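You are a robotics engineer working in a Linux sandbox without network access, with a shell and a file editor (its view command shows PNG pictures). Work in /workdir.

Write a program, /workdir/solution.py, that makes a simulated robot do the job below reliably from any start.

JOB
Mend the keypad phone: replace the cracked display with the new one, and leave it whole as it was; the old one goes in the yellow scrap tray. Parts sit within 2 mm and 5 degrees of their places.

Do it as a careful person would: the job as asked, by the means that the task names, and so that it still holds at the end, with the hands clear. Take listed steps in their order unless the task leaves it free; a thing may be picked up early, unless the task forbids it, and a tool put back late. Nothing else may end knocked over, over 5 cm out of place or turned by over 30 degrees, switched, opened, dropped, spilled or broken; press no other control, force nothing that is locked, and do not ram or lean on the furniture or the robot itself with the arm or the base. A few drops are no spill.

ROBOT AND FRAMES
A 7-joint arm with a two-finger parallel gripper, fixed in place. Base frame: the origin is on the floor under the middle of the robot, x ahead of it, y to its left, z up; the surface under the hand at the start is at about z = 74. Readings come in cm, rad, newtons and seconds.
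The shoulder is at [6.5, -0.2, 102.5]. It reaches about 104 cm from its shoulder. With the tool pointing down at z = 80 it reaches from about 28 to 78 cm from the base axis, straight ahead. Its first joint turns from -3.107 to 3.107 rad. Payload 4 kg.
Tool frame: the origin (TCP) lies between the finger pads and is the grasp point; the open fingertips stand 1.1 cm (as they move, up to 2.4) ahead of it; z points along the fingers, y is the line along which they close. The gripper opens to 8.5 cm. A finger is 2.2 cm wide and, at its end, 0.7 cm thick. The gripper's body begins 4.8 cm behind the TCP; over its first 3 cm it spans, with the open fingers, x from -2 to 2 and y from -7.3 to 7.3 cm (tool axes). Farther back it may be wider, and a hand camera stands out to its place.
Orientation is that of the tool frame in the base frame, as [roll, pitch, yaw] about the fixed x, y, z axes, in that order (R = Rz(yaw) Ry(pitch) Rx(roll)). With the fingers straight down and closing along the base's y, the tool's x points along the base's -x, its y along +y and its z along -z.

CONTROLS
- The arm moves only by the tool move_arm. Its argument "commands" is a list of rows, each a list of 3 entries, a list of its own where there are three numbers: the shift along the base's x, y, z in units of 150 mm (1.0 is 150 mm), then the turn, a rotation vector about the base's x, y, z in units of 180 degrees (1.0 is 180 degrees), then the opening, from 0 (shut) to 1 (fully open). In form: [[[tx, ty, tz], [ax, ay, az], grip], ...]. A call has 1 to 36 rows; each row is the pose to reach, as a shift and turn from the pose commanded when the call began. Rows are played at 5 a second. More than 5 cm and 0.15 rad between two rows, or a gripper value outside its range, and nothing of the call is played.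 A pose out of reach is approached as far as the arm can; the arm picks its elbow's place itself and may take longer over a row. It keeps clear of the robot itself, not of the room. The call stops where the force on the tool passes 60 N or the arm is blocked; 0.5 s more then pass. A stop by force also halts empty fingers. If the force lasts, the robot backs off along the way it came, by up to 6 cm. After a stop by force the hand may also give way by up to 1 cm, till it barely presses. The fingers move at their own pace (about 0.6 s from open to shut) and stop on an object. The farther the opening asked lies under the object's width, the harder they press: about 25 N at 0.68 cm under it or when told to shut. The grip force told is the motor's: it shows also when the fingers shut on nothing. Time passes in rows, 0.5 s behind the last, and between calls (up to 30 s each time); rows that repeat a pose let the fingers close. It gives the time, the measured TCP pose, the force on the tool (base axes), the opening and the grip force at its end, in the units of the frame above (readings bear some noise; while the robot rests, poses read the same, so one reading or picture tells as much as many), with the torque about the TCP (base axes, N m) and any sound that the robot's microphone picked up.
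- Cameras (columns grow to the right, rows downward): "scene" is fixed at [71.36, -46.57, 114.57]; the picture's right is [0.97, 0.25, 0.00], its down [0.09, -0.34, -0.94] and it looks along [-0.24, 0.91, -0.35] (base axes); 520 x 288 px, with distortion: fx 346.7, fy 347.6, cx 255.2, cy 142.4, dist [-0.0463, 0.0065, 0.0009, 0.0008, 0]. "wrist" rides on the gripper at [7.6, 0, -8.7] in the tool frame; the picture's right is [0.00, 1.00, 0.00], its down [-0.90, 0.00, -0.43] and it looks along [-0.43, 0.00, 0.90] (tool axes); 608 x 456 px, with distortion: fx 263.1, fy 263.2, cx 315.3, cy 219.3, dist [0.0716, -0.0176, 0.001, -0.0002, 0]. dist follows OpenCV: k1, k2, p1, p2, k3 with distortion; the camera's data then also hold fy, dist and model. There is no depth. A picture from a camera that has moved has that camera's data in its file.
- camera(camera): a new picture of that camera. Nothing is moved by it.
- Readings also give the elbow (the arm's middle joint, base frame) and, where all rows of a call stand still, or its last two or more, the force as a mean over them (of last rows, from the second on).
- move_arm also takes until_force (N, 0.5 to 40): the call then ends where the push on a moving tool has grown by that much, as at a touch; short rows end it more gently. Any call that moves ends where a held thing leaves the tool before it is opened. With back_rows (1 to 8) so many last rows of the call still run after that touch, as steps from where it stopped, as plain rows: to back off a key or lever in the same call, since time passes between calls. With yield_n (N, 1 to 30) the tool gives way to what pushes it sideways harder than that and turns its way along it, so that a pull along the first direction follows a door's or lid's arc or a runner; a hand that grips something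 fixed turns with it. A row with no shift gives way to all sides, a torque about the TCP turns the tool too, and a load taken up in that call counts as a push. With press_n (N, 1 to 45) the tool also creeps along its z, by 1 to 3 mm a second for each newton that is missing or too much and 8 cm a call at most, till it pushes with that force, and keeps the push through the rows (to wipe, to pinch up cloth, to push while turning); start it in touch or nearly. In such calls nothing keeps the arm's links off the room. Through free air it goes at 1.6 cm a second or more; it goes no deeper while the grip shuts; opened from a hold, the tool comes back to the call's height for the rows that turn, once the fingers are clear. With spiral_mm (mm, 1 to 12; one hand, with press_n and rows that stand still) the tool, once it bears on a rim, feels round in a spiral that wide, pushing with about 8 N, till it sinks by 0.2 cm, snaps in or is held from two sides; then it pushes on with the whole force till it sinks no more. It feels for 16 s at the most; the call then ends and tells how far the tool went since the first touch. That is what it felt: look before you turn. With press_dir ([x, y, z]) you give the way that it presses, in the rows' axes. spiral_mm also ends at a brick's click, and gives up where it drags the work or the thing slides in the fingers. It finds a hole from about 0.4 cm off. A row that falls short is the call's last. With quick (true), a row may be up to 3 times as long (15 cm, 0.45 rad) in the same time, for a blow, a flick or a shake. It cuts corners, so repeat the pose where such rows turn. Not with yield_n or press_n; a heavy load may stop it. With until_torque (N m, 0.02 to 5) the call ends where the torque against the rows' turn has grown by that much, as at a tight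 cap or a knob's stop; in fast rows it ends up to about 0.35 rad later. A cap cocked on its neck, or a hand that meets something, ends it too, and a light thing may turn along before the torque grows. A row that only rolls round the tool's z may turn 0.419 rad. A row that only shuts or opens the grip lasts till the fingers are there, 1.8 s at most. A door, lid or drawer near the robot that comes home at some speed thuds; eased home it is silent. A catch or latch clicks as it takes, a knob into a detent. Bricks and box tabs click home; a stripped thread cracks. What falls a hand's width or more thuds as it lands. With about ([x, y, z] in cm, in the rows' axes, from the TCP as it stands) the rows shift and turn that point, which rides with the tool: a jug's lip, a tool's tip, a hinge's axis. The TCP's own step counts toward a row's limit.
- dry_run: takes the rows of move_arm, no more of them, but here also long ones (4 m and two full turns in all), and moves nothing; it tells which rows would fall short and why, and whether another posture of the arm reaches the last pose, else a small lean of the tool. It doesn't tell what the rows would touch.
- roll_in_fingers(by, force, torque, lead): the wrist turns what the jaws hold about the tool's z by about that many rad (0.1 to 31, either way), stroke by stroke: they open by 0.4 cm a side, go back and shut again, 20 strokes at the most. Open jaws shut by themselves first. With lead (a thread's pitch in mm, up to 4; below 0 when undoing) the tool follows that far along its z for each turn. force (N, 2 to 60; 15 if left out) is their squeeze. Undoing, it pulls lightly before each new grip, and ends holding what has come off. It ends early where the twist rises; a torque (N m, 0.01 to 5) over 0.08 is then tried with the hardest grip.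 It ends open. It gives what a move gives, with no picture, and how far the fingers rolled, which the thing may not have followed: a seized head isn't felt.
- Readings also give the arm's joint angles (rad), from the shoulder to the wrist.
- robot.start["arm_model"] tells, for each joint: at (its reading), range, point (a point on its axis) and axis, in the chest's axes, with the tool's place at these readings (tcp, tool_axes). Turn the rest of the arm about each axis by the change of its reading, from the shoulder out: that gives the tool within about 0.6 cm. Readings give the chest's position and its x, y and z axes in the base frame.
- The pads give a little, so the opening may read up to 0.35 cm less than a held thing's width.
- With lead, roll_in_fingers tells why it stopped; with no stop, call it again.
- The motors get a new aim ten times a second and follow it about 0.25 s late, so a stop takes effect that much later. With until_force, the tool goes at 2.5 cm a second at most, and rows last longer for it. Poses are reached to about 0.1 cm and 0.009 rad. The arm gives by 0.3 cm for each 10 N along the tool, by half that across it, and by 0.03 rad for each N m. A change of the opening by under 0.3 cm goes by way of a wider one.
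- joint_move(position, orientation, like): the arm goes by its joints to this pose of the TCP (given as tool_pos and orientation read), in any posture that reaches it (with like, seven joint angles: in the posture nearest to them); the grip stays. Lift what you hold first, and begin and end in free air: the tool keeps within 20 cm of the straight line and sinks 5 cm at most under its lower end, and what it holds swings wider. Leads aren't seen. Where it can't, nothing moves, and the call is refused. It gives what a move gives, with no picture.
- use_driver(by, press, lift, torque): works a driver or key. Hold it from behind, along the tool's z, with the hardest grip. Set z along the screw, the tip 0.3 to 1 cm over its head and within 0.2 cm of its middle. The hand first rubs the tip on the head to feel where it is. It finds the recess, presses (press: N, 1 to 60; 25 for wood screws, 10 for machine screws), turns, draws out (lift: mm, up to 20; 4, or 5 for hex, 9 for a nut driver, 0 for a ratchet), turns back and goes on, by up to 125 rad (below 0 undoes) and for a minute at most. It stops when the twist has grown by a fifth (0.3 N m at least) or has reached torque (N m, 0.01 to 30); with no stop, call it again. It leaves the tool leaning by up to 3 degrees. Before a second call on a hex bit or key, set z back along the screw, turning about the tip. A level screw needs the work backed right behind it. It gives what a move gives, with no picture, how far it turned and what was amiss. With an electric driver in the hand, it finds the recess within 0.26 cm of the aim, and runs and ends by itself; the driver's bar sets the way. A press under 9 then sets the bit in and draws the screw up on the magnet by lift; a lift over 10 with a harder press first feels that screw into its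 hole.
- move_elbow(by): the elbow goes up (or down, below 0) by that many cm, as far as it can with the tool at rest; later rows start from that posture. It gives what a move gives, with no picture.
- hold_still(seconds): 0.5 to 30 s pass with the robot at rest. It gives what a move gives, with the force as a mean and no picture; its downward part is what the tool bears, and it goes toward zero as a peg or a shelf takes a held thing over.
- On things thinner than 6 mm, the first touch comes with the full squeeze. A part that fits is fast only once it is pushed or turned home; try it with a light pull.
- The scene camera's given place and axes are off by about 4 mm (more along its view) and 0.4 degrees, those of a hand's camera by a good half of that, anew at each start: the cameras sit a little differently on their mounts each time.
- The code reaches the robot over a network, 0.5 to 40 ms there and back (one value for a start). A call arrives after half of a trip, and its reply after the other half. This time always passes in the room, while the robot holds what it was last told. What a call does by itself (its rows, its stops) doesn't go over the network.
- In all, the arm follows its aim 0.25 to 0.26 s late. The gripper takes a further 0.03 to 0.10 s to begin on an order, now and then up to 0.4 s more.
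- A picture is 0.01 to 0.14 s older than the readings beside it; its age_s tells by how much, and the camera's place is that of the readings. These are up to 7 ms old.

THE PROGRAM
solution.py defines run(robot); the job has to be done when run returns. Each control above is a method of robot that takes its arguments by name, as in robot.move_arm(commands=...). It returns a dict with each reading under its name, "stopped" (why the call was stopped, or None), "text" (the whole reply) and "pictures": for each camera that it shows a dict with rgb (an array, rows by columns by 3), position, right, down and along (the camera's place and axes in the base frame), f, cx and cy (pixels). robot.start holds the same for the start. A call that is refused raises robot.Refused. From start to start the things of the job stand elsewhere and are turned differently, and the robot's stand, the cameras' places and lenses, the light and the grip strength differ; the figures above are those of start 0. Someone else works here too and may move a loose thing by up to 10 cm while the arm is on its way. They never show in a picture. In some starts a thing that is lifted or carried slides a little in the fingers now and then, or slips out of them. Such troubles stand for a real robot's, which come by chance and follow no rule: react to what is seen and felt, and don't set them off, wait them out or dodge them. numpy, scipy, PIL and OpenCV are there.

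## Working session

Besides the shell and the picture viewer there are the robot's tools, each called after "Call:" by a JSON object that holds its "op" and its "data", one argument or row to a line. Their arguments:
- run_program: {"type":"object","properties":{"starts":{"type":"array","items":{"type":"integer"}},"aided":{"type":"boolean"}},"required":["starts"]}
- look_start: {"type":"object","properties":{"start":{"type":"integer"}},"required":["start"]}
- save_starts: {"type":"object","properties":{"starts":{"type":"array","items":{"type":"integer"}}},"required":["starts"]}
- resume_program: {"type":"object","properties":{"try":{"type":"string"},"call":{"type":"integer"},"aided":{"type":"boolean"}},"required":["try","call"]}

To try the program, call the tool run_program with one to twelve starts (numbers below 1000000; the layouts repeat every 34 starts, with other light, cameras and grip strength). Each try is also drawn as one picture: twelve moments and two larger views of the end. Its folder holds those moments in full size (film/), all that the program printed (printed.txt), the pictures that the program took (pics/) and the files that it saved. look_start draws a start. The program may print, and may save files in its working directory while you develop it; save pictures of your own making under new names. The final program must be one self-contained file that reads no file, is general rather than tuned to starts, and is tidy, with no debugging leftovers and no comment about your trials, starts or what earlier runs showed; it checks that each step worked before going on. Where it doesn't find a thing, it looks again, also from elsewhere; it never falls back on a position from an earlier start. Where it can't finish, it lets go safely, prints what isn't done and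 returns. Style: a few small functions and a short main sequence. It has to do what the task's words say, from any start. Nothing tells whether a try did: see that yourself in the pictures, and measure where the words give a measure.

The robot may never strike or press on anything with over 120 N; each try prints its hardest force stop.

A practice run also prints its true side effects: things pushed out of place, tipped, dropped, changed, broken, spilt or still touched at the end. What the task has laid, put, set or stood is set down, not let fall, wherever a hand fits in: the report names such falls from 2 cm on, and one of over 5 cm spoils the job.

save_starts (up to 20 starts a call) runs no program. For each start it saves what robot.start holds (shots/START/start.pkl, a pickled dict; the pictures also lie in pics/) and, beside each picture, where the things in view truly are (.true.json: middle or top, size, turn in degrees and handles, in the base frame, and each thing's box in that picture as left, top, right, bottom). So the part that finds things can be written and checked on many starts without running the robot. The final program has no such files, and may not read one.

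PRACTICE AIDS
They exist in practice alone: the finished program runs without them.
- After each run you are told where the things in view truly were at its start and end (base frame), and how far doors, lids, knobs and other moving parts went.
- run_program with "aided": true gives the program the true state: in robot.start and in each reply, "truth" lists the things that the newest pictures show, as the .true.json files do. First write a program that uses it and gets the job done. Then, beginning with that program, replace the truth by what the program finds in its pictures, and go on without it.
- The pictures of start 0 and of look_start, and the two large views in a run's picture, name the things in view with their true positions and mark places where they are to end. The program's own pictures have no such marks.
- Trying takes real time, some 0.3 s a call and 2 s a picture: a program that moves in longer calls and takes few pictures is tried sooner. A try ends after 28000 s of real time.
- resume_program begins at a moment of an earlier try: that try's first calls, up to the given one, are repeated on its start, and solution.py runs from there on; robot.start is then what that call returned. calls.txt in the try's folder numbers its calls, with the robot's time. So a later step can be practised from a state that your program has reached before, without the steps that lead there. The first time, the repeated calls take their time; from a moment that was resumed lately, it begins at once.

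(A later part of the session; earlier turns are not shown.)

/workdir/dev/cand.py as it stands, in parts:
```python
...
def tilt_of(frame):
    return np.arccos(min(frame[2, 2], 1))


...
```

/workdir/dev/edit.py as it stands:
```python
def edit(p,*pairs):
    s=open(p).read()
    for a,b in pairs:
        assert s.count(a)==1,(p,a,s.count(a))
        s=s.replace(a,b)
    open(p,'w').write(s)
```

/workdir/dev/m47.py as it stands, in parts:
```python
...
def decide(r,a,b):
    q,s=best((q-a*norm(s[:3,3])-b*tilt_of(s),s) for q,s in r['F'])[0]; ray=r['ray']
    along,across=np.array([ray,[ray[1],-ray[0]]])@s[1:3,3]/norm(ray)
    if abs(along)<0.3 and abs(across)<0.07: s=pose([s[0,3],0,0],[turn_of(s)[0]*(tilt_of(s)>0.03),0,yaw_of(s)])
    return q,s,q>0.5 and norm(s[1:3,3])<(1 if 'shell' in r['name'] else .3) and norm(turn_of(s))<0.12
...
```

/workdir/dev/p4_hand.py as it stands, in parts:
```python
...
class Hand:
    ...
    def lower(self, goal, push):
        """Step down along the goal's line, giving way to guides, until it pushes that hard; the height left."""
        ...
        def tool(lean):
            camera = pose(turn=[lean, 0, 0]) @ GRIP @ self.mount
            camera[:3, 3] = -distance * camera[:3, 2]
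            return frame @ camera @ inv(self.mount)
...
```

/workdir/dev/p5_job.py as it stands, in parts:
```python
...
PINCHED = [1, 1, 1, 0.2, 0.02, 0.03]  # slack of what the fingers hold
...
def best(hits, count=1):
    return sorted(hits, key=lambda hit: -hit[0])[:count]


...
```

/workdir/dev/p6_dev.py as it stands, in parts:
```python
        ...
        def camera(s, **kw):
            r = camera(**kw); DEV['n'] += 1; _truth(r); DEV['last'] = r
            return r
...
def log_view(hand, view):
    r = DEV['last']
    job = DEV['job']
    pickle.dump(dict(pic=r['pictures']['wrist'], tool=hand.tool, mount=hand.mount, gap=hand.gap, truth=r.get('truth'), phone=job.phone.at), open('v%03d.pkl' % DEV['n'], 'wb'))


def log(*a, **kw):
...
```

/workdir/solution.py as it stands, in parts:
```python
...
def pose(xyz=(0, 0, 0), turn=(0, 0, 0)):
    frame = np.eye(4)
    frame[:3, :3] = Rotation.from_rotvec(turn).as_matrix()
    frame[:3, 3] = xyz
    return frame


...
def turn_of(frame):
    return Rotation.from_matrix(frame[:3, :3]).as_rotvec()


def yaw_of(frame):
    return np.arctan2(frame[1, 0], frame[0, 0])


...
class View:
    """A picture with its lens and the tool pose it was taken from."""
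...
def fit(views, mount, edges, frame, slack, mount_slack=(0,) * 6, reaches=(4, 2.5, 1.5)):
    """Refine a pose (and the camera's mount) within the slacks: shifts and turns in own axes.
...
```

```bash
cd /workdir && sed -n 460,900p solution.py
```

```text
    def viewpoint(self, frame, distance):
        """A tool pose within reach from which the camera looks at the frame's origin."""
        def tool(lean):
            camera = pose(turn=[lean, 0, 0]) @ GRIP @ self.mount
            camera[:3, 3] = -distance * camera[:3, 2]
            return frame @ camera @ inv(self.mount)
        return tool(least_lean(lambda lean: [tool(lean)]))

    def face(self, heading):
        """Rise if the hand is low, and turn to a heading in an elbow-up posture with a free wrist."""
        if self.tool[2, 3] < HIGH - 15:
            self.shift([0, 0, HIGH - self.tool[2, 3]])
        tool = pose(turn=[0, 0, heading - np.pi / 2]) @ GRIP
        self.call(self.robot.joint_move,
                  position=[SHOULDER[0] + 45 * np.cos(heading), 45 * np.sin(heading), HIGH],
                  orientation=Rotation.from_matrix(tool[:3, :3]).as_euler("xyz").tolist(),
                  like=[heading, 0.6, 0, 1.5, 0, 1.1, 0])


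# ---------------------------------------------------------------- finding things

NEAR, FAR = (17, 0), (27, 0.25)  # distance and lean of the camera's looks
STEREO = ((0.4, -3), (0, 3))  # further lean and sidestep of the two pictures of a look
SWEEP = ((0, 0), (0, -10), (12, -4), (-10, -4), (0, 6))  # where to look round a thing's last place
LEVELS = np.arange(0, 4.3, 0.42)  # heights over the bench at which a part is searched for
FLAT, FREE = [1, 1, 0, 0, 0, 0.1], [1, 1, 1, 0.2, 0.2, 0.2]  # slacks of what stands and of what may lie askew
PINCHED = [1, 1, 1, 0.2, 0.02, 0.03]  # slack of what the fingers hold
MOUNT = [0.4, 0.4, 0.4, 0.01, 0.01, 0.01]  # slack of the camera on the hand
TILTS = ((0, 0.45, 0), (0, -0.45, 0), (0, 0.8, 0), (0, -0.8, 0), (0.45, 0, 0), (-0.45, 0, 0))  # of a leaning part
NUDGES = ([pose([x, y, 0]) for x in (-0.43, 0, 0.43) for y in (-0.43, 0, 0.43)]  # out of a fit on the wrong edges
          + [pose(turn=0.25 * way) for way in (*np.eye(3)[:2], *-np.eye(3)[:2])])


def best(hits, count=1):
    return sorted(hits, key=lambda hit: -hit[0])[:count]


class Finder:
    """Finds things on the bench with the hand's camera."""

    def __init__(self, hand, phone):
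        self.hand, self.phone = hand, phone
        self.top, self.heading = 74.0, 0.0  # of the bench; set once the phone is found and felt
        self.views, self.viewed = [], None  # the latest pictures since the last touch, and their aim

    def spots(self, channel, height):
        """Coloured patches over the bench, as the scene camera sees them, then as the raised hand does."""
        hand, z, ahead = self.hand, self.top + height, bearing(self.hand.tool)
        picture = hand.robot.camera(camera="scene")["pictures"]["scene"]
        yield from patches(View(picture, camera_pose(picture)), np.eye(4), channel, z)
        for turn in (0, -0.7, 0.7):
            hand.face(ahead + turn)
            yield from patches(hand.look(), hand.mount, channel, z)

    def look_at(self, spot, distance, lean=0.0, aside=0.0, swing=0.0):
        """A picture of a spot; the hand leans back toward the shoulder, or by swing aside of it."""
        frame = pose(spot[:3, 3], [0, 0, bearing(spot) - np.pi / 2 + swing]) @ pose([aside, 0, 0], [lean, 0, 0])
        tool, floor = self.hand.viewpoint(frame, distance), self.top + 8
        self.hand.travel(raised(tool, max(0, floor - tool[2, 3])), floor, OPEN)
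        return self.hand.look()

    def seated(self, part, at):
        off = inv(self.phone.at @ pose(part.seat)) @ at
        return norm(off[:2, 3]) < 0.15 and abs(off[2, 3]) < 0.25 and norm(turn_of(off)) < 0.05

    def possible(self, part, at):
        """Whether a part can lie so. Its bare seat in the phone only looks like its back."""
        buried = self.phone.depth(raised(at, part.height)[None, :3, 3]) > 0.5
        bare_seat = not part.face_up and apart(at, self.phone.at @ pose(part.seat)) < 1.5
        return -0.4 < at[2, 3] - self.top < 5.5 and tilt_of(at) < 1.1 and not buried and not bare_seat

    def refine(self, thing, guess):
        """(quality, pose) of the thing in the latest pictures, near a guess."""
        mount, reach = self.hand.mount, 8 if thing.edges is TRAY else 4
        at, _, quality = fit(self.views, mount, thing.edges, guess, FREE if thing.seat else FLAT,
                             reaches=(reach, 2.5, 1.5))
        unlike = thing.test and not thing.test(self.views, mount, at, quality)
        if unlike or thing.seat and not self.possible(thing, at):
            quality = 0
        return quality, at if tilt_of(at) > 0.06 else level(at)

    def guesses(self, thing, around, span, tilts=((0, 0, 0),)):
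        """The likeliest poses of the thing in the latest pictures, within span of a place and at these tilts."""
        base = pose([*around[:2, 3], self.top], [0, 0, self.heading])
        frames = [base @ pose([0, 0, z], tilt) @ pose(turn=[0, 0, turn])
                  for z in (LEVELS if thing.seat else [0]) for tilt in tilts for turn in thing.turns]
        step = 0.4 if thing.edges is TRAY else 0.15
        hits = [hit for frame in frames for hit in search(self.views, self.hand.mount, thing.edges, frame, span, step)]
        return [at for _, at in best(hits, 15)]

    def match(self, thing, guess, span):
        """(quality, pose) of what is most like the thing in the latest pictures, within span of a guess."""
        sides = thing.sides()
        hits = [self.refine(side, guess) for side in sides]
        if best(hits)[0][0] < (0.8 if thing.seat else 0.6):
            hits += [self.refine(side, at) for side in sides for at in self.guesses(side, guess, span)]
        if thing.seat and best(hits)[0][0] < 0.75:
            hits += [self.refine(side, at) for side in sides for at in self.guesses(side, guess, 3.5, TILTS)]
        quality = 0.2
        while thing.seat and quality + 0.02 < best(hits)[0][0] < 0.95:
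            quality, at = best(hits)[0]
            hits += [self.refine(side, at @ nudge) for side in sides for nudge in NUDGES]
        if thing.rails:  # in doubt, a part with clips counts as seated: a press will tell
            hits = [max(hits, key=lambda hit: hit[0] + 0.1 * self.seated(thing, hit[1]))]
        return best(hits)[0]

    def sight(self, thing, guess, distance, lean, swing=0.0):
        """Look at a guessed pose from two sides; (quality, pose) of the thing there."""
        spot = raised(guess, min(thing.height, 4))
        aim = np.r_[spot[:3, 3], distance, 10 * swing]
        if not self.views or norm(aim - self.viewed) > 3:
            self.views = [self.look_at(spot, distance, lean + more, aside, swing) for more, aside in STEREO]
            self.viewed = aim
        return self.match(thing, guess, 0.6 * distance)

    def locate(self, thing):
        """Look for a thing where it was last seen, then round there and from other sides."""
        last = pose(thing.at[:3, 3], [0, 0, self.heading])
        looks = [(thing.at, NEAR)] + [(last @ pose([x, y, 0]), FAR) for x, y in SWEEP]
        for (guess, look), swing in zip(looks, cycle((0, 0.6, -0.4))):
            with suppress(Mishap):
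                quality, at = self.sight(thing, guess, *look)
                if quality > 0.35:
                    quality, at = self.sight(thing, at, *NEAR, swing)
                if quality > (0.62 if thing.seat else 0.52):
                    thing.at = at
                    return
        raise Mishap(f"the {thing.name} was not found")

    def stays(self, thing, view):
        """Whether the picture shows the thing where it was last seen."""
        fits = [fit([view], self.hand.mount, side.edges, thing.at, FLAT) for side in thing.sides()]
        return any(quality > 0.3 and apart(at, thing.at) < 0.3 for at, _, quality in fits)

    def face_down(self, part):
        """Whether the part that was just located may lie on its face."""
        return part.back and part.sides()[1].test(self.views, self.hand.mount, part.at, 1)

    def calibrate(self, spot):
        """Fit the closed phone and the camera's mount to pictures from all round a spot; these, if it is there."""
        hand = self.hand
        hand.face(bearing(spot))
        view = self.look_at(spot, *FAR)
        frames = [pose([*spot[:2, 3], self.top], [0, 0, bearing(spot) + turn]) for turn in (-np.pi / 2, np.pi / 2)]
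        hits = [hit for frame in frames for hit in search([view], hand.mount, CLOSED_PHONE, frame, 12, 0.15)]
        score, at = best(hits)[0]
        if score < 0.25:
            return None
        looks = (22, 0, 0, -1.3), (17, 0, 3, -0.7), (18, 0, -5, 0), (18, 0, 5, 0), (17, 0, -3, 0.7), (16, 0, 0, 1.4)
        views = [self.look_at(raised(at, 4.2), *look) for look in looks]
        at, mount, _ = fit(views, hand.mount, CLOSED_PHONE[len(CLAMP):], at, FLAT, MOUNT, (12, 6, 3))
        at, mount, quality = fit(views, mount, CLOSED_PHONE, at, FLAT, MOUNT, (2, 1.5))
        if quality < 0.5:
            return None
        hand.mount, self.phone.at, self.heading = mount, at, yaw_of(at)
        return views

    def correct_height(self, views, rise):
        """Take the phone in the pictures, and the bench, to be higher by what was felt."""
        self.top += rise
        self.phone.at, self.hand.mount, _ = fit(views, raised(self.hand.mount, -rise), CLOSED_PHONE,
                                                raised(self.phone.at, rise), FLAT, MOUNT, (2, 1.5))


# ---------------------------------------------------------------- the job

CARRY = 4.9  # height over the bench at which a carried part clears the keys
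LEANING_ROOM = 55  # least distance from the shoulder at which the hand can lean far enough to turn a part over
TRIES = 12  # rounds of looking and acting that a step is given


class Job:
    """The things on the bench, the ways to handle them, and the steps of the repair."""

    def __init__(self, robot):
        self.phone = Thing("phone", CLAMP, CLAMP_BLOCKS)
        self.tray = Thing("scrap tray", TRAY, TRAY_BLOCKS, turns=(0,))
        self.shell = Thing("front shell", SHELL, [(0, 0, 5.05, 11.4, 1.12)], seat=(0, 0, 3.3), park=(19, -7),
                           grips=SHELL_GRIPS, play=1.0, rails=3.7)
        self.retainer = Thing("retainer", RETAINER, [(0, 0, 4.2, 5.15, 0.66)], turns=(0,), test=bare_metal,
                              back=(RETAINER_BACK, unshaded), seat=(0, 2.4, 3.59), park=(11, -4),
                              grips=grips(4.2, 5.15, 1.3), rails=3.3)
        self.old, self.new = (Thing(name, DISPLAY, [(0, 0, 3.6, 4.6, 0.33)], test=test, back=(DISPLAY_BACK, blank),
                                    seat=(0, 2.4, 3.82), park=(11, 2.5), grips=grips(3.6, 4.6, 1.2), tips=-0.08)
                              for name, test in (("cracked display", cracked), ("new display", whole)))
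        self.rest = Thing("display rest", None, [(0, 0, 9, 10, 0.55)])
        self.things = [self.phone, self.tray, self.rest, self.shell, self.retainer, self.old, self.new]
        self.hand = Hand(robot)
        self.finder = Finder(self.hand, self.phone)
        self.bench = None  # the phone's first place, with x toward the tray's side
        self.part, self.held = None, None  # what the fingers hold, and its pose in the tool frame
        self.tried = []  # the grips that have failed since the last good one

    # ---- places

    def seat(self, part):
        return self.phone.at @ pose(part.seat)

    def seated(self, part):
        return self.finder.seated(part, part.at)

    def free_spot(self, part, distance=0):
        """The free room nearest to the part's parking place that is at least so far from the shoulder."""
        def clear(spot, thing):
            other = inv(spot) @ thing.at
            room = abs(other[:2, 3]) - abs(other[:2, :2]) @ thing.size / 2
            return thing is part or (room > part.size / 2 + [2.5, 1]).any()
        for x, y in sorted(np.mgrid[9:30:0.5, -9:5:0.5].reshape(2, -1).T, key=lambda xy: norm(xy - part.park)):
            spot = pose(apply(self.bench, np.array([x, y, 0])), turn_of(self.phone.at))
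            if apart(spot, pose(SHOULDER)) > distance and all(clear(spot, thing) for thing in self.things):
                return spot
        raise Mishap("there is no free room on the bench")

    # ---- handling

    def approach(self, thing, at, tool, height, gap):
        """Stand the fingers a little over a tool pose in the frame at, and see that the thing is still there."""
        self.finder.views = []
        self.hand.travel(at @ raised(tool, height + 0.8), self.finder.top + 8, gap)
        self.hand.settle(at @ raised(tool, height))
        if not self.finder.stays(thing, self.hand.look()):
            raise Mishap(f"the {thing.name} has moved")

    def choose_grip(self, part):
        """The part's first grip that has not failed and for which other things leave the fingers room."""
        def sunk(grip, out):
            x, y, turn, width = grip
            tips = [(side * (width / 2 + out), along, part.tips) for side in (-1, 1) for along in (-1.2, 0, 1.2)]
            tips = apply(part.at @ pose([x, y, 0], [0, 0, turn]), np.array(tips))
            return max(0.2, self.finder.top - tips[:, 2].min(),
                       *(thing.depth(tips) for thing in self.things if thing is not part))

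        def hindrance(grip):
            twisted = abs(yaw_of(inv(self.phone.at) @ part.at) + grip[2]) > 2.2
            return np.mean([sunk(grip, out) for out in (0.1, 0.6, 1.2, 1.7)]) + twisted + 0.3 * self.tried.count(grip)
        return part.grips[0] if self.seated(part) else min(part.grips, key=hindrance)

    def pick(self, part, grip, goal, lean=None):
        """Grip the part and lift it; unless a lean is given, with the least one that also reaches the goal."""
        hand, at = self.hand, part.at
        x, y, turn, width = grip
        if self.seated(part):
            at = level(at, self.seat(part)[2, 3])
        elif at[2, 3] < self.finder.top + 0.2 and tilt_of(at) < 0.01:
            at = level(at, self.finder.top)

        def tool(lean):
            return pose([x, y, 0], [0, 0, turn]) @ finger_pose(width, part.tips, part.height - part.tips, lean)
        lean = lean or least_lean(lambda lean: [raised(frame @ tool(lean), z) for frame in (at, goal) for z in (0, 4)])
        self.tried.append(grip)
        self.approach(part, at, tool(lean), part.height + 0.3, width + 1)
        with suppress(Mishap):  # a touch ends the way down
            hand.settle(at @ tool(lean), step=0.15)
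        hand.relax()
        if norm(hand.miss(at @ tool(lean))[0]) > part.height - part.tips - 0.15:
            raise Mishap(f"the fingers did not get down beside the {part.name}")
        hand.shift(gap=width - 1, hold=5)
        if abs(hand.gap - width) > 0.3:
            raise Mishap(f"the fingers missed the {part.name}")
        hand.relax()
        self.part, self.held, self.tried = part, inv(hand.tool) @ at, []
        hand.shift([0, 0, 1.2], step=0.2)
        hand.click = None
        if hand.force[2] < -5:
            raise Mishap(f"the {part.name} does not come free")

    def carry(self, goal):
        """Bring the held part to a little over the goal."""
        tool, clear = goal @ inv(self.held), self.finder.top + CARRY - goal[2, 3]
        self.hand.travel(raised(tool, min(clear, 3)), tool[2, 3] + clear + 4 * tilt_of(self.hand.tool @ self.held))

    def sits_right(self, view):
        """Measure anew how the part sits in the fingers; whether it can be fitted so."""
        part, planned = self.part, view.tool @ self.held
        slides = [pose([0, y, z], [tilt, 0, 0]) for tilt in (0, -0.15, 0.15) for z in (0, -0.4) for y in (0, -0.4, 0.4)]
        fits = [fit([view], self.hand.mount, part.edges, planned @ slide, PINCHED) for slide in slides]
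        quality, at = best((quality - 0.1 * norm(at[:3, 3] - planned[:3, 3]), at) for at, _, quality in fits)[0]
        slide = inv(planned) @ at
        ray = (inv(planned) @ view.tool @ self.hand.mount)[1:3, 3]
        along, across = np.array([ray, [ray[1], -ray[0]]]) @ slide[1:3, 3] / norm(ray)
        if abs(along) < 0.3 and abs(across) < 0.07:  # one picture cannot tell so small a change of distance
            slide = pose([slide[0, 3], 0, 0], [turn_of(slide)[0] * (tilt_of(slide) > 0.03), 0, yaw_of(slide)])
        if quality > 0.5:
            self.held = self.held @ slide
        return quality > 0.5 and norm(slide[1:3, 3]) < part.play and norm(turn_of(slide)) < 0.12

    def insert(self):
        """Lower the held part into its seat, and let go."""
        hand, tool = self.hand, self.seat(self.part) @ inv(self.held)
        hand.settle(raised(tool, 1.0 if self.part is self.shell else 0.6))
        high = hand.lower(tool, 7 if self.part.rails else 2.5)
        hand.relax(1.0)
        self.let_go()

    def put_down(self):
        """Lower what the fingers still hold until it touches, and let go."""
        if self.part and self.hand.gap > self.hand.opening + 0.4:
            self.hand.touch_down(self.finder.top + 1.5)
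        self.let_go()

    def let_go(self):
        """Open the fingers a little, and rise."""
        hand = self.hand
        if self.part:
            self.part.at = level(hand.tool @ self.held)
        self.part, self.finder.views = None, []
        with suppress(Mishap):
            hand.shift(gap=min(OPEN, hand.gap + 1), hold=3)
            hand.shift([0, 0, 2], step=0.7)

    def bring(self, part, goal, home=None):
        """Move a part to a goal in its home, or on the bench; there too if the home has moved or the part has slid."""
        grip = self.choose_grip(part)
        if home is self.phone and grip != part.grips[0]:
            goal, home = self.free_spot(part), None
        self.pick(part, grip, goal)
        self.carry(goal)
        view = self.hand.look() if home else None
        if home and not self.finder.stays(home, view):
            self.carry(self.free_spot(part))
        elif home is self.phone:
            if self.sits_right(view):
                return self.insert()
            self.carry(self.free_spot(part))
        self.put_down()

    def turn_over(self, part):
        """Bring a face-down part to a free spot; there, stand it on its end past upright, to tip onto its back."""
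        hand, spot = self.hand, self.free_spot(part, LEANING_ROOM)
        off = inv(spot) @ part.at
        if norm(off[:2, 3]) > 1.5 or off[2, 3] > 0.3 or abs(yaw_of(off)) > 0.15:
            return self.bring(part, spot)
        part.at = level(part.at, self.finder.top)
        self.pick(part, part.grips[1], spot, lean=1.05)
        with suppress(Mishap):
            hand.shift(spot[:3, :3] @ [0, 2, 3], -0.15 * spot[:3, 0], step=1.5)
            hand.shift(turn=np.pi * hand.tool[:3, 2] * np.sign((inv(self.phone.at) @ spot)[0, 3]))
        self.put_down()
        hand.face(bearing(spot))

    def press(self, part, push):
        """Press on the rails of a part in the phone; how much too high they stand."""
        at = self.seat(part) @ pose([0, 0.3 if part is self.shell else 0, 0])

        def tool(lean):
            return finger_pose(part.rails, part.height, 0, lean)
        lean = least_lean(lambda lean: [at @ tool(lean)])
        self.approach(self.phone, at, tool(lean), 0.7, part.rails)
        high = self.hand.lower(at @ tool(lean), push)
        self.hand.shift([0, 0, 2], step=0.7)
        return high

    # ---- the steps: each looks first, and tells that it is done or else acts once

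    def survey(self):
        """Find phone and tray, calibrate the camera on the phone, and feel its height."""
        finder, phone = self.finder, self.phone
        self.tray.at = next(finder.spots(YELLOW, 1.2), None)
        views = next(filter(None, map(finder.calibrate, finder.spots(RED, 4))), None)
        if not views or self.tray.at is None:
            raise Mishap("the phone or the tray was not found")
        finder.correct_height(views, self.press(self.shell, 2))
        self.bench = phone.at @ np.diag([np.sign((inv(phone.at) @ self.tray.at)[0, 3]), 1, 1, 1])
        for part in (self.shell, self.retainer, self.old):
            part.at = self.seat(part)
        self.tray.at = pose([*self.tray.at[:2, 3], finder.top], [0, 0, finder.heading])
        self.new.at = raised(pose(0.4 * (phone.at[:3, 3] - self.tray.at[:3, 3])) @ phone.at, 1)
        return True

    def find_spare(self):
        """Find the new display, and with it the rest that it lies on."""
        self.finder.locate(self.new)
        self.rest.at = level(self.new.at, self.finder.top)
        return True

    def take_off(self, part):
        """Done once the part is seen lying on the bench."""
        self.finder.locate(part)
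        if part.at[2, 3] < self.finder.top + 2 and apart(part.at, self.phone.at) > 7:
            return True
        self.finder.locate(self.phone)
        self.bring(part, self.free_spot(part))

    def scrap(self, part):
        """Done once the part is seen lying in the tray."""
        self.finder.locate(self.tray)
        self.finder.locate(part)
        if (abs((inv(self.tray.at) @ part.at)[:3, 3]) < [5, 4, 1]).all():
            return True
        self.bring(part, raised(self.tray.at, 0.4), self.tray)

    def put_in(self, part):
        """Done once the part is seen in its seat; one with clips has also to be felt flush and heard to snap."""
        self.finder.locate(self.phone)
        self.finder.locate(part)
        if self.seated(part):
            if not part.rails or self.press(part, 12) < 0.1 and self.hand.click == "snap":
                return True
            self.bring(part, self.free_spot(part))
        elif self.finder.face_down(part):
            self.turn_over(part)
        else:
            self.bring(part, self.seat(part), self.phone)

    def attempt(self, step, *parts):
        """Repeat a step until it is done; whether it is."""
        for _ in range(TRIES):
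            try:
                if step(*parts):
                    return True
            except Mishap as mishap:
                print("Mishap:", mishap)
                self.put_down()
        return False


def run(robot):
    job = Job(robot)
    steps = [("find the phone and the tray", job.survey),
             ("find the new display", job.find_spare),
             ("take off the front shell", job.take_off, job.shell),
             ("take off the retainer", job.take_off, job.retainer),
             ("put the cracked display in the tray", job.scrap, job.old),
             ("put in the new display", job.put_in, job.new),
             ("clip on the retainer", job.put_in, job.retainer),
             ("clip on the front shell", job.put_in, job.shell)]
    while steps and job.attempt(*steps[0][1:]):
        steps.pop(0)
    with suppress(Mishap):
        job.hand.shift([0, 0, 8], gap=OPEN)
    print("Not done: " + "; ".join(step[0] for step in steps) if steps else "The phone is mended.")
```

```bash
cd /workdir && cat dev/m46.py; echo ------; cat dev/m47.py; echo -----; cat dev/build.sh; ls /tmp/fits.pkl; cat dev/ends.py; cat dev/seq.py; ls runs | tail -30
```

```text
# all multi-start fits for logged held views with truth
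import sys,glob,re,pickle,os
from cand import *
from multiprocessing import Pool
TN={'retainer':'display retainer','new display':'new display','front shell':'red front shell'}
E={'retainer':(RETAINER,.66),'new display':(DISPLAY,.33),'front shell':(SHELL,1.12)}
A=lambda s:np.array(s.split(),float)
SL=[pose([0,y,z],[t,0,0]) for t in (0,-.15,.15) for z in (0,-.4) for y in (0,-.4,.4)]
def one(c):
    if isinstance(c,dict):
        v=c; name='retainer'; planned=v['tool']@v['held']; true=None; tag=(c['d'],c['n']); tilt=None
    else:
        d,m=c; v=pickle.load(open('%s/v%03d.pkl'%(d,int(m[0])),'rb')); name=m[1]; tag=(d.split('/')[-1],m[0])
        planned=v['phone']@pose(A(m[4]),np.radians(A(m[5])))@inv(pose(A(m[2]),np.radians(A(m[3]))))
        t=next((t for t in v['truth'] or [] if t['name']==TN[name]),None); p=next((t for t in v['truth'] or [] if t['name']=='phone keypad'),None)
        if not t or not p: return None
        off=apply(v['phone'],np.array([0,-2.8,0]))-p['centre']; off[2]=v['phone'][2,3]-74.0
        true=apply(inv(planned),t['centre']+off)-[0,0,E[name][1]/2]; tilt=t['tilt']
    view=View(v['pic'],v['tool'])
    F=[fit([view],v['mount'],E[name][0],planned@s,PINCHED) for s in SL]
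    return dict(tag=tag,name=name,true=true,tilt=tilt,F=[(f[2],inv(planned)@f[0]) for f in F],ray=(inv(planned)@view.tool@v['mount'])[1:3,3])
if __name__=='__main__':
    C=[]
    for d in sorted(glob.glob('/workdir/runs/0[123]*')):
        if os.path.exists(d+'/log.txt'):
            for l in open(d+'/log.txt'):
                m=re.match(r'#(\d+) held (retainer|new display|front shell) \S+ \[(.*?)\] \[(.*?)\] rel \[(.*?)\] \[(.*?)\]',l)
                if m and os.path.exists('%s/v%03d.pkl'%(d,int(m[1]))): C.append((d,m.groups()))
    C+=pickle.load(open('/tmp/held.pkl','rb'))
    with Pool(2) as p: R=[r for r in p.map(one,C,chunksize=4) if r]
    pickle.dump(R,open('/tmp/fits.pkl','wb')); print(len(C),len(R))
------
import pickle,sys
from cand import *
np.set_printoptions(precision=2,suppress=True,linewidth=200)
R=pickle.load(open('/tmp/fits.pkl','rb'))
def decide(r,a,b):
    q,s=best((q-a*norm(s[:3,3])-b*tilt_of(s),s) for q,s in r['F'])[0]; ray=r['ray']
    along,across=np.array([ray,[ray[1],-ray[0]]])@s[1:3,3]/norm(ray)
    if abs(along)<0.3 and abs(across)<0.07: s=pose([s[0,3],0,0],[turn_of(s)[0]*(tilt_of(s)>0.03),0,yaw_of(s)])
    return q,s,q>0.5 and norm(s[1:3,3])<(1 if 'shell' in r['name'] else .3) and norm(turn_of(s))<0.12
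if __name__=='__main__':
  for nm in ('retainer','new display','front shell'):
    T=[r for r in R if r['name']==nm and r['true'] is not None]; U=[r for r in R if r['name']==nm and r['true'] is None]
    slid=[r for r in T if norm(r['true'][1:])>0.3 or r['tilt']>4]
    print(nm,len(T),'slid',len(slid),'median true',np.median([r['true'] for r in T],0))
    for a,b in ((.1,0),(.1,.5),(.1,1),(.25,.5),(.25,1),(.4,1),(.4,2)):
        D=[(r,*decide(r,a,b)) for r in T]; still=[d for d in D if not any(d[0] is x for x in slid)]
        e=np.array([norm((s[:3,3]-r['true'])[:2]) for r,q,s,ok in D if ok])
        u=[decide(r,a,b) for r in U]
        print('  ',a,b,'false rej',sum(not d[3] for d in still),'false tilt',sum(tilt_of(d[2])>.05 for d in still),'slid accepted',sum(d[3] for d in D)-sum(d[3] for d in still),'xy err',np.percentile(e,[50,90,100]),'>.2:',(e>.2).sum(),'| unaided rej',sum(not x[2] for x in u),'tilt',sum(tilt_of(x[1])>.04 for x in u),'shift',sum(abs(x[1][1,3])>.2 for x in u))
    for r in slid:
        print('     ',*r['tag'],r['true'],r['tilt'],*['| %.2f %s %.0f %d'%(q,s[:3,3],np.degrees(tilt_of(s)),ok) for q,s,ok in (decide(r,.1,0),decide(r,.25,1))])
-----
#!/bin/bash
cd /workdir/dev
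if [ "$1" = final ]; then cat p1_head.py p2_model.py p3_vision.py p4_hand.py p5_job.py | grep -v '#D$' > ../solution.py
else cat p1_head.py p2_model.py p3_vision.py p4_hand.py p5_job.py p6_dev.py | sed "s/^INJECT = 0.0/INJECT = ${1:-0.0}/; s/^FLIP = 0/FLIP = ${2:-0}/" > ../solution.py; fi
python -m py_compile ../solution.py && wc -l ../solution.py
/tmp/fits.pkl
import sys,glob,json,cv2,numpy as np
ims=[]
for d in sorted(glob.glob('runs/%s_start*'%sys.argv[1])):
    fs=sorted(glob.glob(d+'/pics/*wrist.png'))
    P=[np.array(json.load(open(f[:-4]+'.json'))['position']) for f in fs]
    crop=lambda k: cv2.resize(cv2.imread(fs[k])[110:330,290:430],None,fx=1.4,fy=1.4,interpolation=cv2.INTER_CUBIC)
    red=lambda im: (im[...,2].astype(int)-im[...,1]>50).mean()
    k=next(k for k in range(len(fs)-6,0,-1) if np.linalg.norm(P[k]-P[-3])<3 and red(crop(k))<0.03)
    im=np.hstack([crop(k),crop(-3)]); cv2.putText(im,d.split('start')[1],(5,20),0,0.7,(0,255,255),2); ims.append(im)
while len(ims)%4: ims.append(ims[0]*0)
cv2.imwrite('dev/sheet.png',cv2.resize(np.vstack([np.hstack(ims[i:i+4]) for i in range(0,len(ims),4)]),None,fx=0.7,fy=0.7,interpolation=cv2.INTER_AREA))
# compact sequence of a try: number of move calls between pictures
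import sys,re
for d in sys.argv[1:]:
    out=[];n=0
    for l in open(d+'/calls.txt'):
        k,t,_,c=l.split()[:4]
        if c=='camera': out.append('%d'%n); n=0
        else: n+=1
    print(d.split('/')[-1],' '.join(out),n)
032_start150
032_start151
032_start152
032_start153
033_start149
034_start154
034_start155
034_start156
034_start157
034_start158
034_start159
034_start160
034_start161
034_start162
034_start163
034_start164
034_start165
035_start166
035_start167
035_start168
035_start169
035_start170
035_start171
035_start172
035_start173
035_start174
035_start175
035_start176
035_start183
036_start183
```

```bash
cd /workdir/dev && cat > m48.py <<'E'
from m47 import *
for nm in ('retainer','new display','front shell'):
    T=[r for r in R if r['name']==nm and r['true'] is not None]
    slid=[r for r in T if norm(r['true'][1:])>0.3 or r['tilt']>4]
    print(nm)
    for r in slid:
        print('  ',*r['tag'],r['true'],r['tilt'],*['| %.2f %s %.0f %d'%(q,s[:3,3],np.degrees(tilt_of(s)),ok) for q,s,ok in (decide(r,.1,0),decide(r,.4,1),decide(r,.4,2))])
U=[r for r in R if r['true'] is None]
for r in U:
    d=[decide(r,.1,0),decide(r,.4,2)]
    if any(tilt_of(s)>.04 or abs(s[1,3])>.15 or not ok for q,s,ok in d): print(r['tag'],*['| %.2f %s %.0f %d'%(q,s[:3,3],np.degrees(tilt_of(s)),ok) for q,s,ok in d])
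E
python m48.py; python m47.py | grep -v '^      '
```

```text
retainer
   016_start20 435 [-0.53 -0.4   0.34] 176 | 0.70 [-0.06 -0.25  0.16] 1 0 | 0.59 [-0.06 -0.25  0.16] 1 0 | 0.57 [-0.06 -0.25  0.16] 1 0
   016_start20 472 [-0.08 -0.07  0.03] 175 | 0.86 [-0.05  0.17 -0.35] 4 0 | 0.69 [-0.06  0.11 -0.27] 3 1 | 0.64 [-0.06  0.11 -0.27] 3 1
   016_start20 511 [-0.09 -0.02  0.16] 180 | 0.88 [-0.05  0.33 -0.21] 7 0 | 0.73 [-0.03  0.31 -0.07] 1 0 | 0.72 [-0.03  0.31 -0.07] 1 0
   016_start26 296 [0.03 0.02 0.05] 179 | 0.84 [ 0.02  0.4  -0.08] 6 0 | 0.67 [ 0.05  0.23 -0.22] 2 0 | 0.62 [ 0.05  0.23 -0.22] 2 0
   016_start26 328 [ 0.02 -0.08  0.05] 180 | 0.84 [ 0.    0.32 -0.43] 8 0 | 0.55 [0. 0. 0.] 0 1 | 0.53 [0. 0. 0.] 0 1
   016_start26 360 [-0.01  0.01  0.03] 180 | 0.84 [-0.03  0.4  -0.36] 7 0 | 0.69 [-0.    0.18 -0.2 ] 1 1 | 0.66 [-0.    0.18 -0.2 ] 1 1
   016_start26 404 [-0.33 -0.06  0.29] 175 | 0.61 [0.02 0.16 0.28] 2 0 | 0.47 [0.02 0.16 0.28] 2 0 | 0.42 [0.02 0.16 0.28] 2 0
   016_start26 437 [-0.01 -0.47 -0.  ] 180 | 0.82 [-0.01  0.    0.  ] 3 1 | 0.68 [-0.01  0.    0.  ] 3 1 | 0.63 [-0.01  0.    0.  ] 3 1
   016_start26 470 [-0.02  0.01  0.53] 175 | 0.83 [0.01 0.   0.  ] 1 1 | 0.69 [0.01 0.   0.  ] 1 1 | 0.64 [0.01 0.   0.  ] 1 1
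   016_start26 507 [ 0.03 -0.01  0.46] 175 | 0.88 [ 0.02  0.38 -0.05] 11 0 | 0.62 [0.01 0.   0.  ] 0 1 | 0.60 [0.01 0.   0.  ] 0 1
   018_start43 349 [-0.2  0.2  0.3] 5 | 0.77 [ 0.03 -0.06 -0.64] 7 0 | 0.53 [-0.01 -0.01 -0.45] 3 0 | 0.48 [-0.01 -0.01 -0.45] 3 0
new display
front shell
('031_start134', '322') | 0.85 [0.01 0.28 0.04] 3 1 | 0.79 [0.02 0.   0.  ] 0 1
('031_start138', '286') | 0.90 [-0.01 -0.19 -0.11] 1 1 | 0.79 [-0.01 -0.19 -0.11] 1 1
('032_start143', '241') | 0.89 [-0.   -0.17 -0.02] 1 1 | 0.81 [-0.   -0.17 -0.02] 1 1
('032_start147', '247') | 0.87 [ 0.03 -0.12 -0.29] 0 0 | 0.76 [ 0.03 -0.12 -0.29] 0 0
('035_start166', '249') | 0.81 [-0.03  0.    0.  ] 6 1 | 0.64 [-0.  0.  0.] 0 1
('035_start170', '252') | 0.96 [ 0.05 -0.18 -0.08] 0 1 | 0.90 [ 0.05 -0.18 -0.08] 0 1
('035_start183', '254') | 0.82 [0.06 0.   0.  ] 6 1 | 0.71 [0.02 0.   0.  ] 0 1
('035_start183', '288') | 0.79 [ 0.04  0.24 -0.2 ] 1 0 | 0.68 [0.03 0.   0.  ] 0 1
retainer 95 slid 11 median true [-0.   -0.01  0.03]
   0.1 0 false rej 4 false tilt 5 slid accepted 2 xy err [0.06 0.12 0.47] >.2: 2 | unaided rej 2 tilt 3 shift 2
   0.1 0.5 false rej 3 false tilt 3 slid accepted 3 xy err [0.06 0.12 0.47] >.2: 2 | unaided rej 2 tilt 0 shift 2
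   0.1 1 false rej 2 false tilt 1 slid accepted 3 xy err [0.06 0.12 0.47] >.2: 2 | unaided rej 2 tilt 0 shift 2
   0.25 0.5 false rej 2 false tilt 2 slid accepted 3 xy err [0.06 0.12 0.47] >.2: 2 | unaided rej 2 tilt 1 shift 1
   0.25 1 false rej 1 false tilt 2 slid accepted 5 xy err [0.06 0.13 0.47] >.2: 2 | unaided rej 2 tilt 0 shift 2
   0.4 1 false rej 1 false tilt 2 slid accepted 6 xy err [0.06 0.13 0.47] >.2: 2 | unaided rej 1 tilt 1 shift 0
   0.4 2 false rej 1 false tilt 0 slid accepted 6 xy err [0.06 0.12 0.47] >.2: 1 | unaided rej 1 tilt 0 shift 0
new display 74 slid 0 median true [-0.01 -0.03  0.03]
   0.1 0 false rej 0 false tilt 0 slid accepted 0 xy err [0.05 0.11 0.16] >.2: 0 | unaided rej 0 tilt 0 shift 0
   0.1 0.5 false rej 0 false tilt 0 slid accepted 0 xy err [0.05 0.11 0.16] >.2: 0 | unaided rej 0 tilt 0 shift 0
   0.1 1 false rej 0 false tilt 0 slid accepted 0 xy err [0.05 0.11 0.16] >.2: 0 | unaided rej 0 tilt 0 shift 0
   0.25 0.5 false rej 0 false tilt 0 slid accepted 0 xy err [0.05 0.11 0.16] >.2: 0 | unaided rej 0 tilt 0 shift 0
   0.25 1 false rej 0 false tilt 0 slid accepted 0 xy err [0.05 0.11 0.16] >.2: 0 | unaided rej 0 tilt 0 shift 0
   0.4 1 false rej 0 false tilt 0 slid accepted 0 xy err [0.05 0.11 0.16] >.2: 0 | unaided rej 0 tilt 0 shift 0
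   0.4 2 false rej 0 false tilt 0 slid accepted 0 xy err [0.05 0.11 0.16] >.2: 0 | unaided rej 0 tilt 0 shift 0
front shell 77 slid 0 median true [-0.02 -0.02  0.02]
   0.1 0 false rej 0 false tilt 1 slid accepted 0 xy err [0.06 0.1  0.24] >.2: 1 | unaided rej 0 tilt 0 shift 0
   0.1 0.5 false rej 0 false tilt 0 slid accepted 0 xy err [0.06 0.1  0.14] >.2: 0 | unaided rej 0 tilt 0 shift 0
   0.1 1 false rej 0 false tilt 0 slid accepted 0 xy err [0.06 0.1  0.14] >.2: 0 | unaided rej 0 tilt 0 shift 0
   0.25 0.5 false rej 0 false tilt 0 slid accepted 0 xy err [0.06 0.1  0.14] >.2: 0 | unaided rej 0 tilt 0 shift 0
   0.25 1 false rej 0 false tilt 0 slid accepted 0 xy err [0.06 0.1  0.14] >.2: 0 | unaided rej 0 tilt 0 shift 0
   0.4 1 false rej 0 false tilt 0 slid accepted 0 xy err [0.06 0.1  0.14] >.2: 0 | unaided rej 0 tilt 0 shift 0
   0.4 2 false rej 0 false tilt 0 slid accepted 0 xy err [0.06 0.1  0.14] >.2: 0 | unaided rej 0 tilt 0 shift 0
```

```bash
cd /workdir/dev && grep -n "high = hand.lower" -A3 p5_job.py | head -12; grep -n "view = View(self.robot.camera" -A3 p4_hand.py; grep -n "def sits_right" -A18 p5_job.py
```

```text
280:        high = hand.lower(tool, 7 if self.part.rails else 2.5)
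281-        log("lowered", high, hand.force, hand.click, (inv(tool) @ hand.tool)[:3, 3])  #D
282-        hand.relax(1.0)
283-        self.let_go()
132:        view = View(self.robot.camera(camera="wrist")["pictures"]["wrist"], self.tool)
133-        log_view(self, view)  #D
134-        return view
135-
260:    def sits_right(self, view):
261-        """Measure anew how the part sits in the fingers; whether it can be fitted so."""
262-        part, planned = self.part, view.tool @ self.held
263-        slides = [pose([0, y, z], [tilt, 0, 0]) for tilt in (0, -0.15, 0.15) for z in (0, -0.4) for y in (0, -0.4, 0.4)]
264-        fits = [fit([view], self.hand.mount, part.edges, planned @ slide, PINCHED) for slide in slides]
265-        quality, at = best((quality - 0.1 * norm(at[:3, 3] - planned[:3, 3]), at) for at, _, quality in fits)[0]
266-        slide = inv(planned) @ at
267-        log("held", part.name, quality, slide[:3, 3], np.degrees(turn_of(slide)).round(1), **{part.name: at})  #D
268-        ray = (inv(planned) @ view.tool @ self.hand.mount)[1:3, 3]
269-        along, across = np.array([ray, [ray[1], -ray[0]]]) @ slide[1:3, 3] / norm(ray)
270-        if abs(along) < 0.3 and abs(across) < 0.07:  # one picture cannot tell so small a change of distance
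271-            slide = pose([slide[0, 3], 0, 0], [turn_of(slide)[0] * (tilt_of(slide) > 0.03), 0, yaw_of(slide)])
272-        if quality > 0.5:
273-            self.held = self.held @ slide
274-        return quality > 0.5 and norm(slide[1:3, 3]) < part.play and norm(turn_of(slide)) < 0.12
275-
276-    def insert(self):
277-        """Lower the held part into its seat, and let go."""
278-        hand, tool = self.hand, self.seat(self.part) @ inv(self.held)
```

```bash
cd /workdir/dev && python - <<'E'
from edit import edit
edit('p5_job.py',
('''        fits = [fit([view], self.hand.mount, part.edges, planned @ slide, PINCHED) for slide in slides]
        quality, at = best((quality - 0.1 * norm(at[:3, 3] - planned[:3, 3]), at) for at, _, quality in fits)[0]
        slide = inv(planned) @ at
        log("held", part.name, quality, slide[:3, 3], np.degrees(turn_of(slide)).round(1), **{part.name: at})  #D
''','''        fits = [fit([view], self.hand.mount, part.edges, planned @ slide, PINCHED) for slide in slides]
        fits = [(quality, inv(planned) @ at) for at, _, quality in fits]
        quality, slide = max(fits, key=lambda hit: hit[0] - 0.4 * norm(hit[1][:3, 3]) - 2 * tilt_of(hit[1]))
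        log("held", part.name, quality, slide[:3, 3], np.degrees(turn_of(slide)).round(1), **{part.name: planned @ slide})  #D
'''),
('''        high = hand.lower(tool, 7 if self.part.rails else 2.5)
        log("lowered", high, hand.force,''','''        hand.lower(tool, 7 if self.part.rails else 2.5)
        log("lowered", hand.tool[2, 3] - tool[2, 3], hand.force,'''))
edit('p4_hand.py',
('''        view = View(self.robot.camera(camera="wrist")["pictures"]["wrist"], self.tool)
        log_view(self, view)  #D
        return view
''','''        view = View(self.robot.camera(camera="wrist")["pictures"]["wrist"], self.tool)  #D
        log_view(self, view)  #D
        return view  #D
        return View(self.robot.camera(camera="wrist")["pictures"]["wrist"], self.tool)
'''))
E
cat > m49.py <<'E'
from m47 import *
def decide2(r):
    q,s=max(r['F'],key=lambda h:h[0]-0.4*norm(h[1][:3,3])-2*tilt_of(h[1])); ray=r['ray']
    along,across=np.array([ray,[ray[1],-ray[0]]])@s[1:3,3]/norm(ray)
    if abs(along)<0.3 and abs(across)<0.07: s=pose([s[0,3],0,0],[turn_of(s)[0]*(tilt_of(s)>0.03),0,yaw_of(s)])
    return q,s,q>0.5 and norm(s[1:3,3])<(1 if 'shell' in r['name'] else .3) and norm(turn_of(s))<0.12
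for r in R:
    a,b=decide(r,.4,2),decide2(r)
    if a[2]!=b[2] or r['tag'][0].startswith('018_start43'): print(r['tag'],r['name'],r['true'],a[0],b[0],a[2],b[2])
print(np.percentile([decide2(r)[0] for r in R],[0,2,10,50]))
E
python m49.py; cd .. && bash dev/build.sh final && diff dev/bak/final_c.py solution.py; awk 'length>120' solution.py; python -m pyflakes solution.py 2>&1 | head
```

```text
('018_start43', '253') new display [0.03 0.   0.1 ] 0.9353658674454387 1.0 True True
('018_start43', '349') retainer [-0.2  0.2  0.3] 0.4845964353866795 0.7591099163679809 False False
('018_start43', '384') retainer [ 0.   -0.11  0.05] 0.8463599002644763 0.9202508960573477 True True
('018_start43', '462') front shell [0.07 0.03 0.03] 0.7695523429874096 0.8138786764705883 True True
[0.64 0.73 0.78 0.9 ]
889 ../solution.py
457,458c457
<         view = View(self.robot.camera(camera="wrist")["pictures"]["wrist"], self.tool)
<         return view
---
>         return View(self.robot.camera(camera="wrist")["pictures"]["wrist"], self.tool)
736,737c735,736
<         quality, at = best((quality - 0.1 * norm(at[:3, 3] - planned[:3, 3]), at) for at, _, quality in fits)[0]
<         slide = inv(planned) @ at
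---
>         fits = [(quality, inv(planned) @ at) for at, _, quality in fits]
>         quality, slide = max(fits, key=lambda hit: hit[0] - 0.4 * norm(hit[1][:3, 3]) - 2 * tilt_of(hit[1]))
750c749
<         high = hand.lower(tool, 7 if self.part.rails else 2.5)
---
>         hand.lower(tool, 7 if self.part.rails else 2.5)
python3.13: No module named pyflakes
```

```bash
cd /workdir && mkdir -p dev/bak/d && cp dev/p[1-6]_*.py dev/bak/d/ && cp solution.py dev/bak/final_d.py
```

```text
(no output)
```

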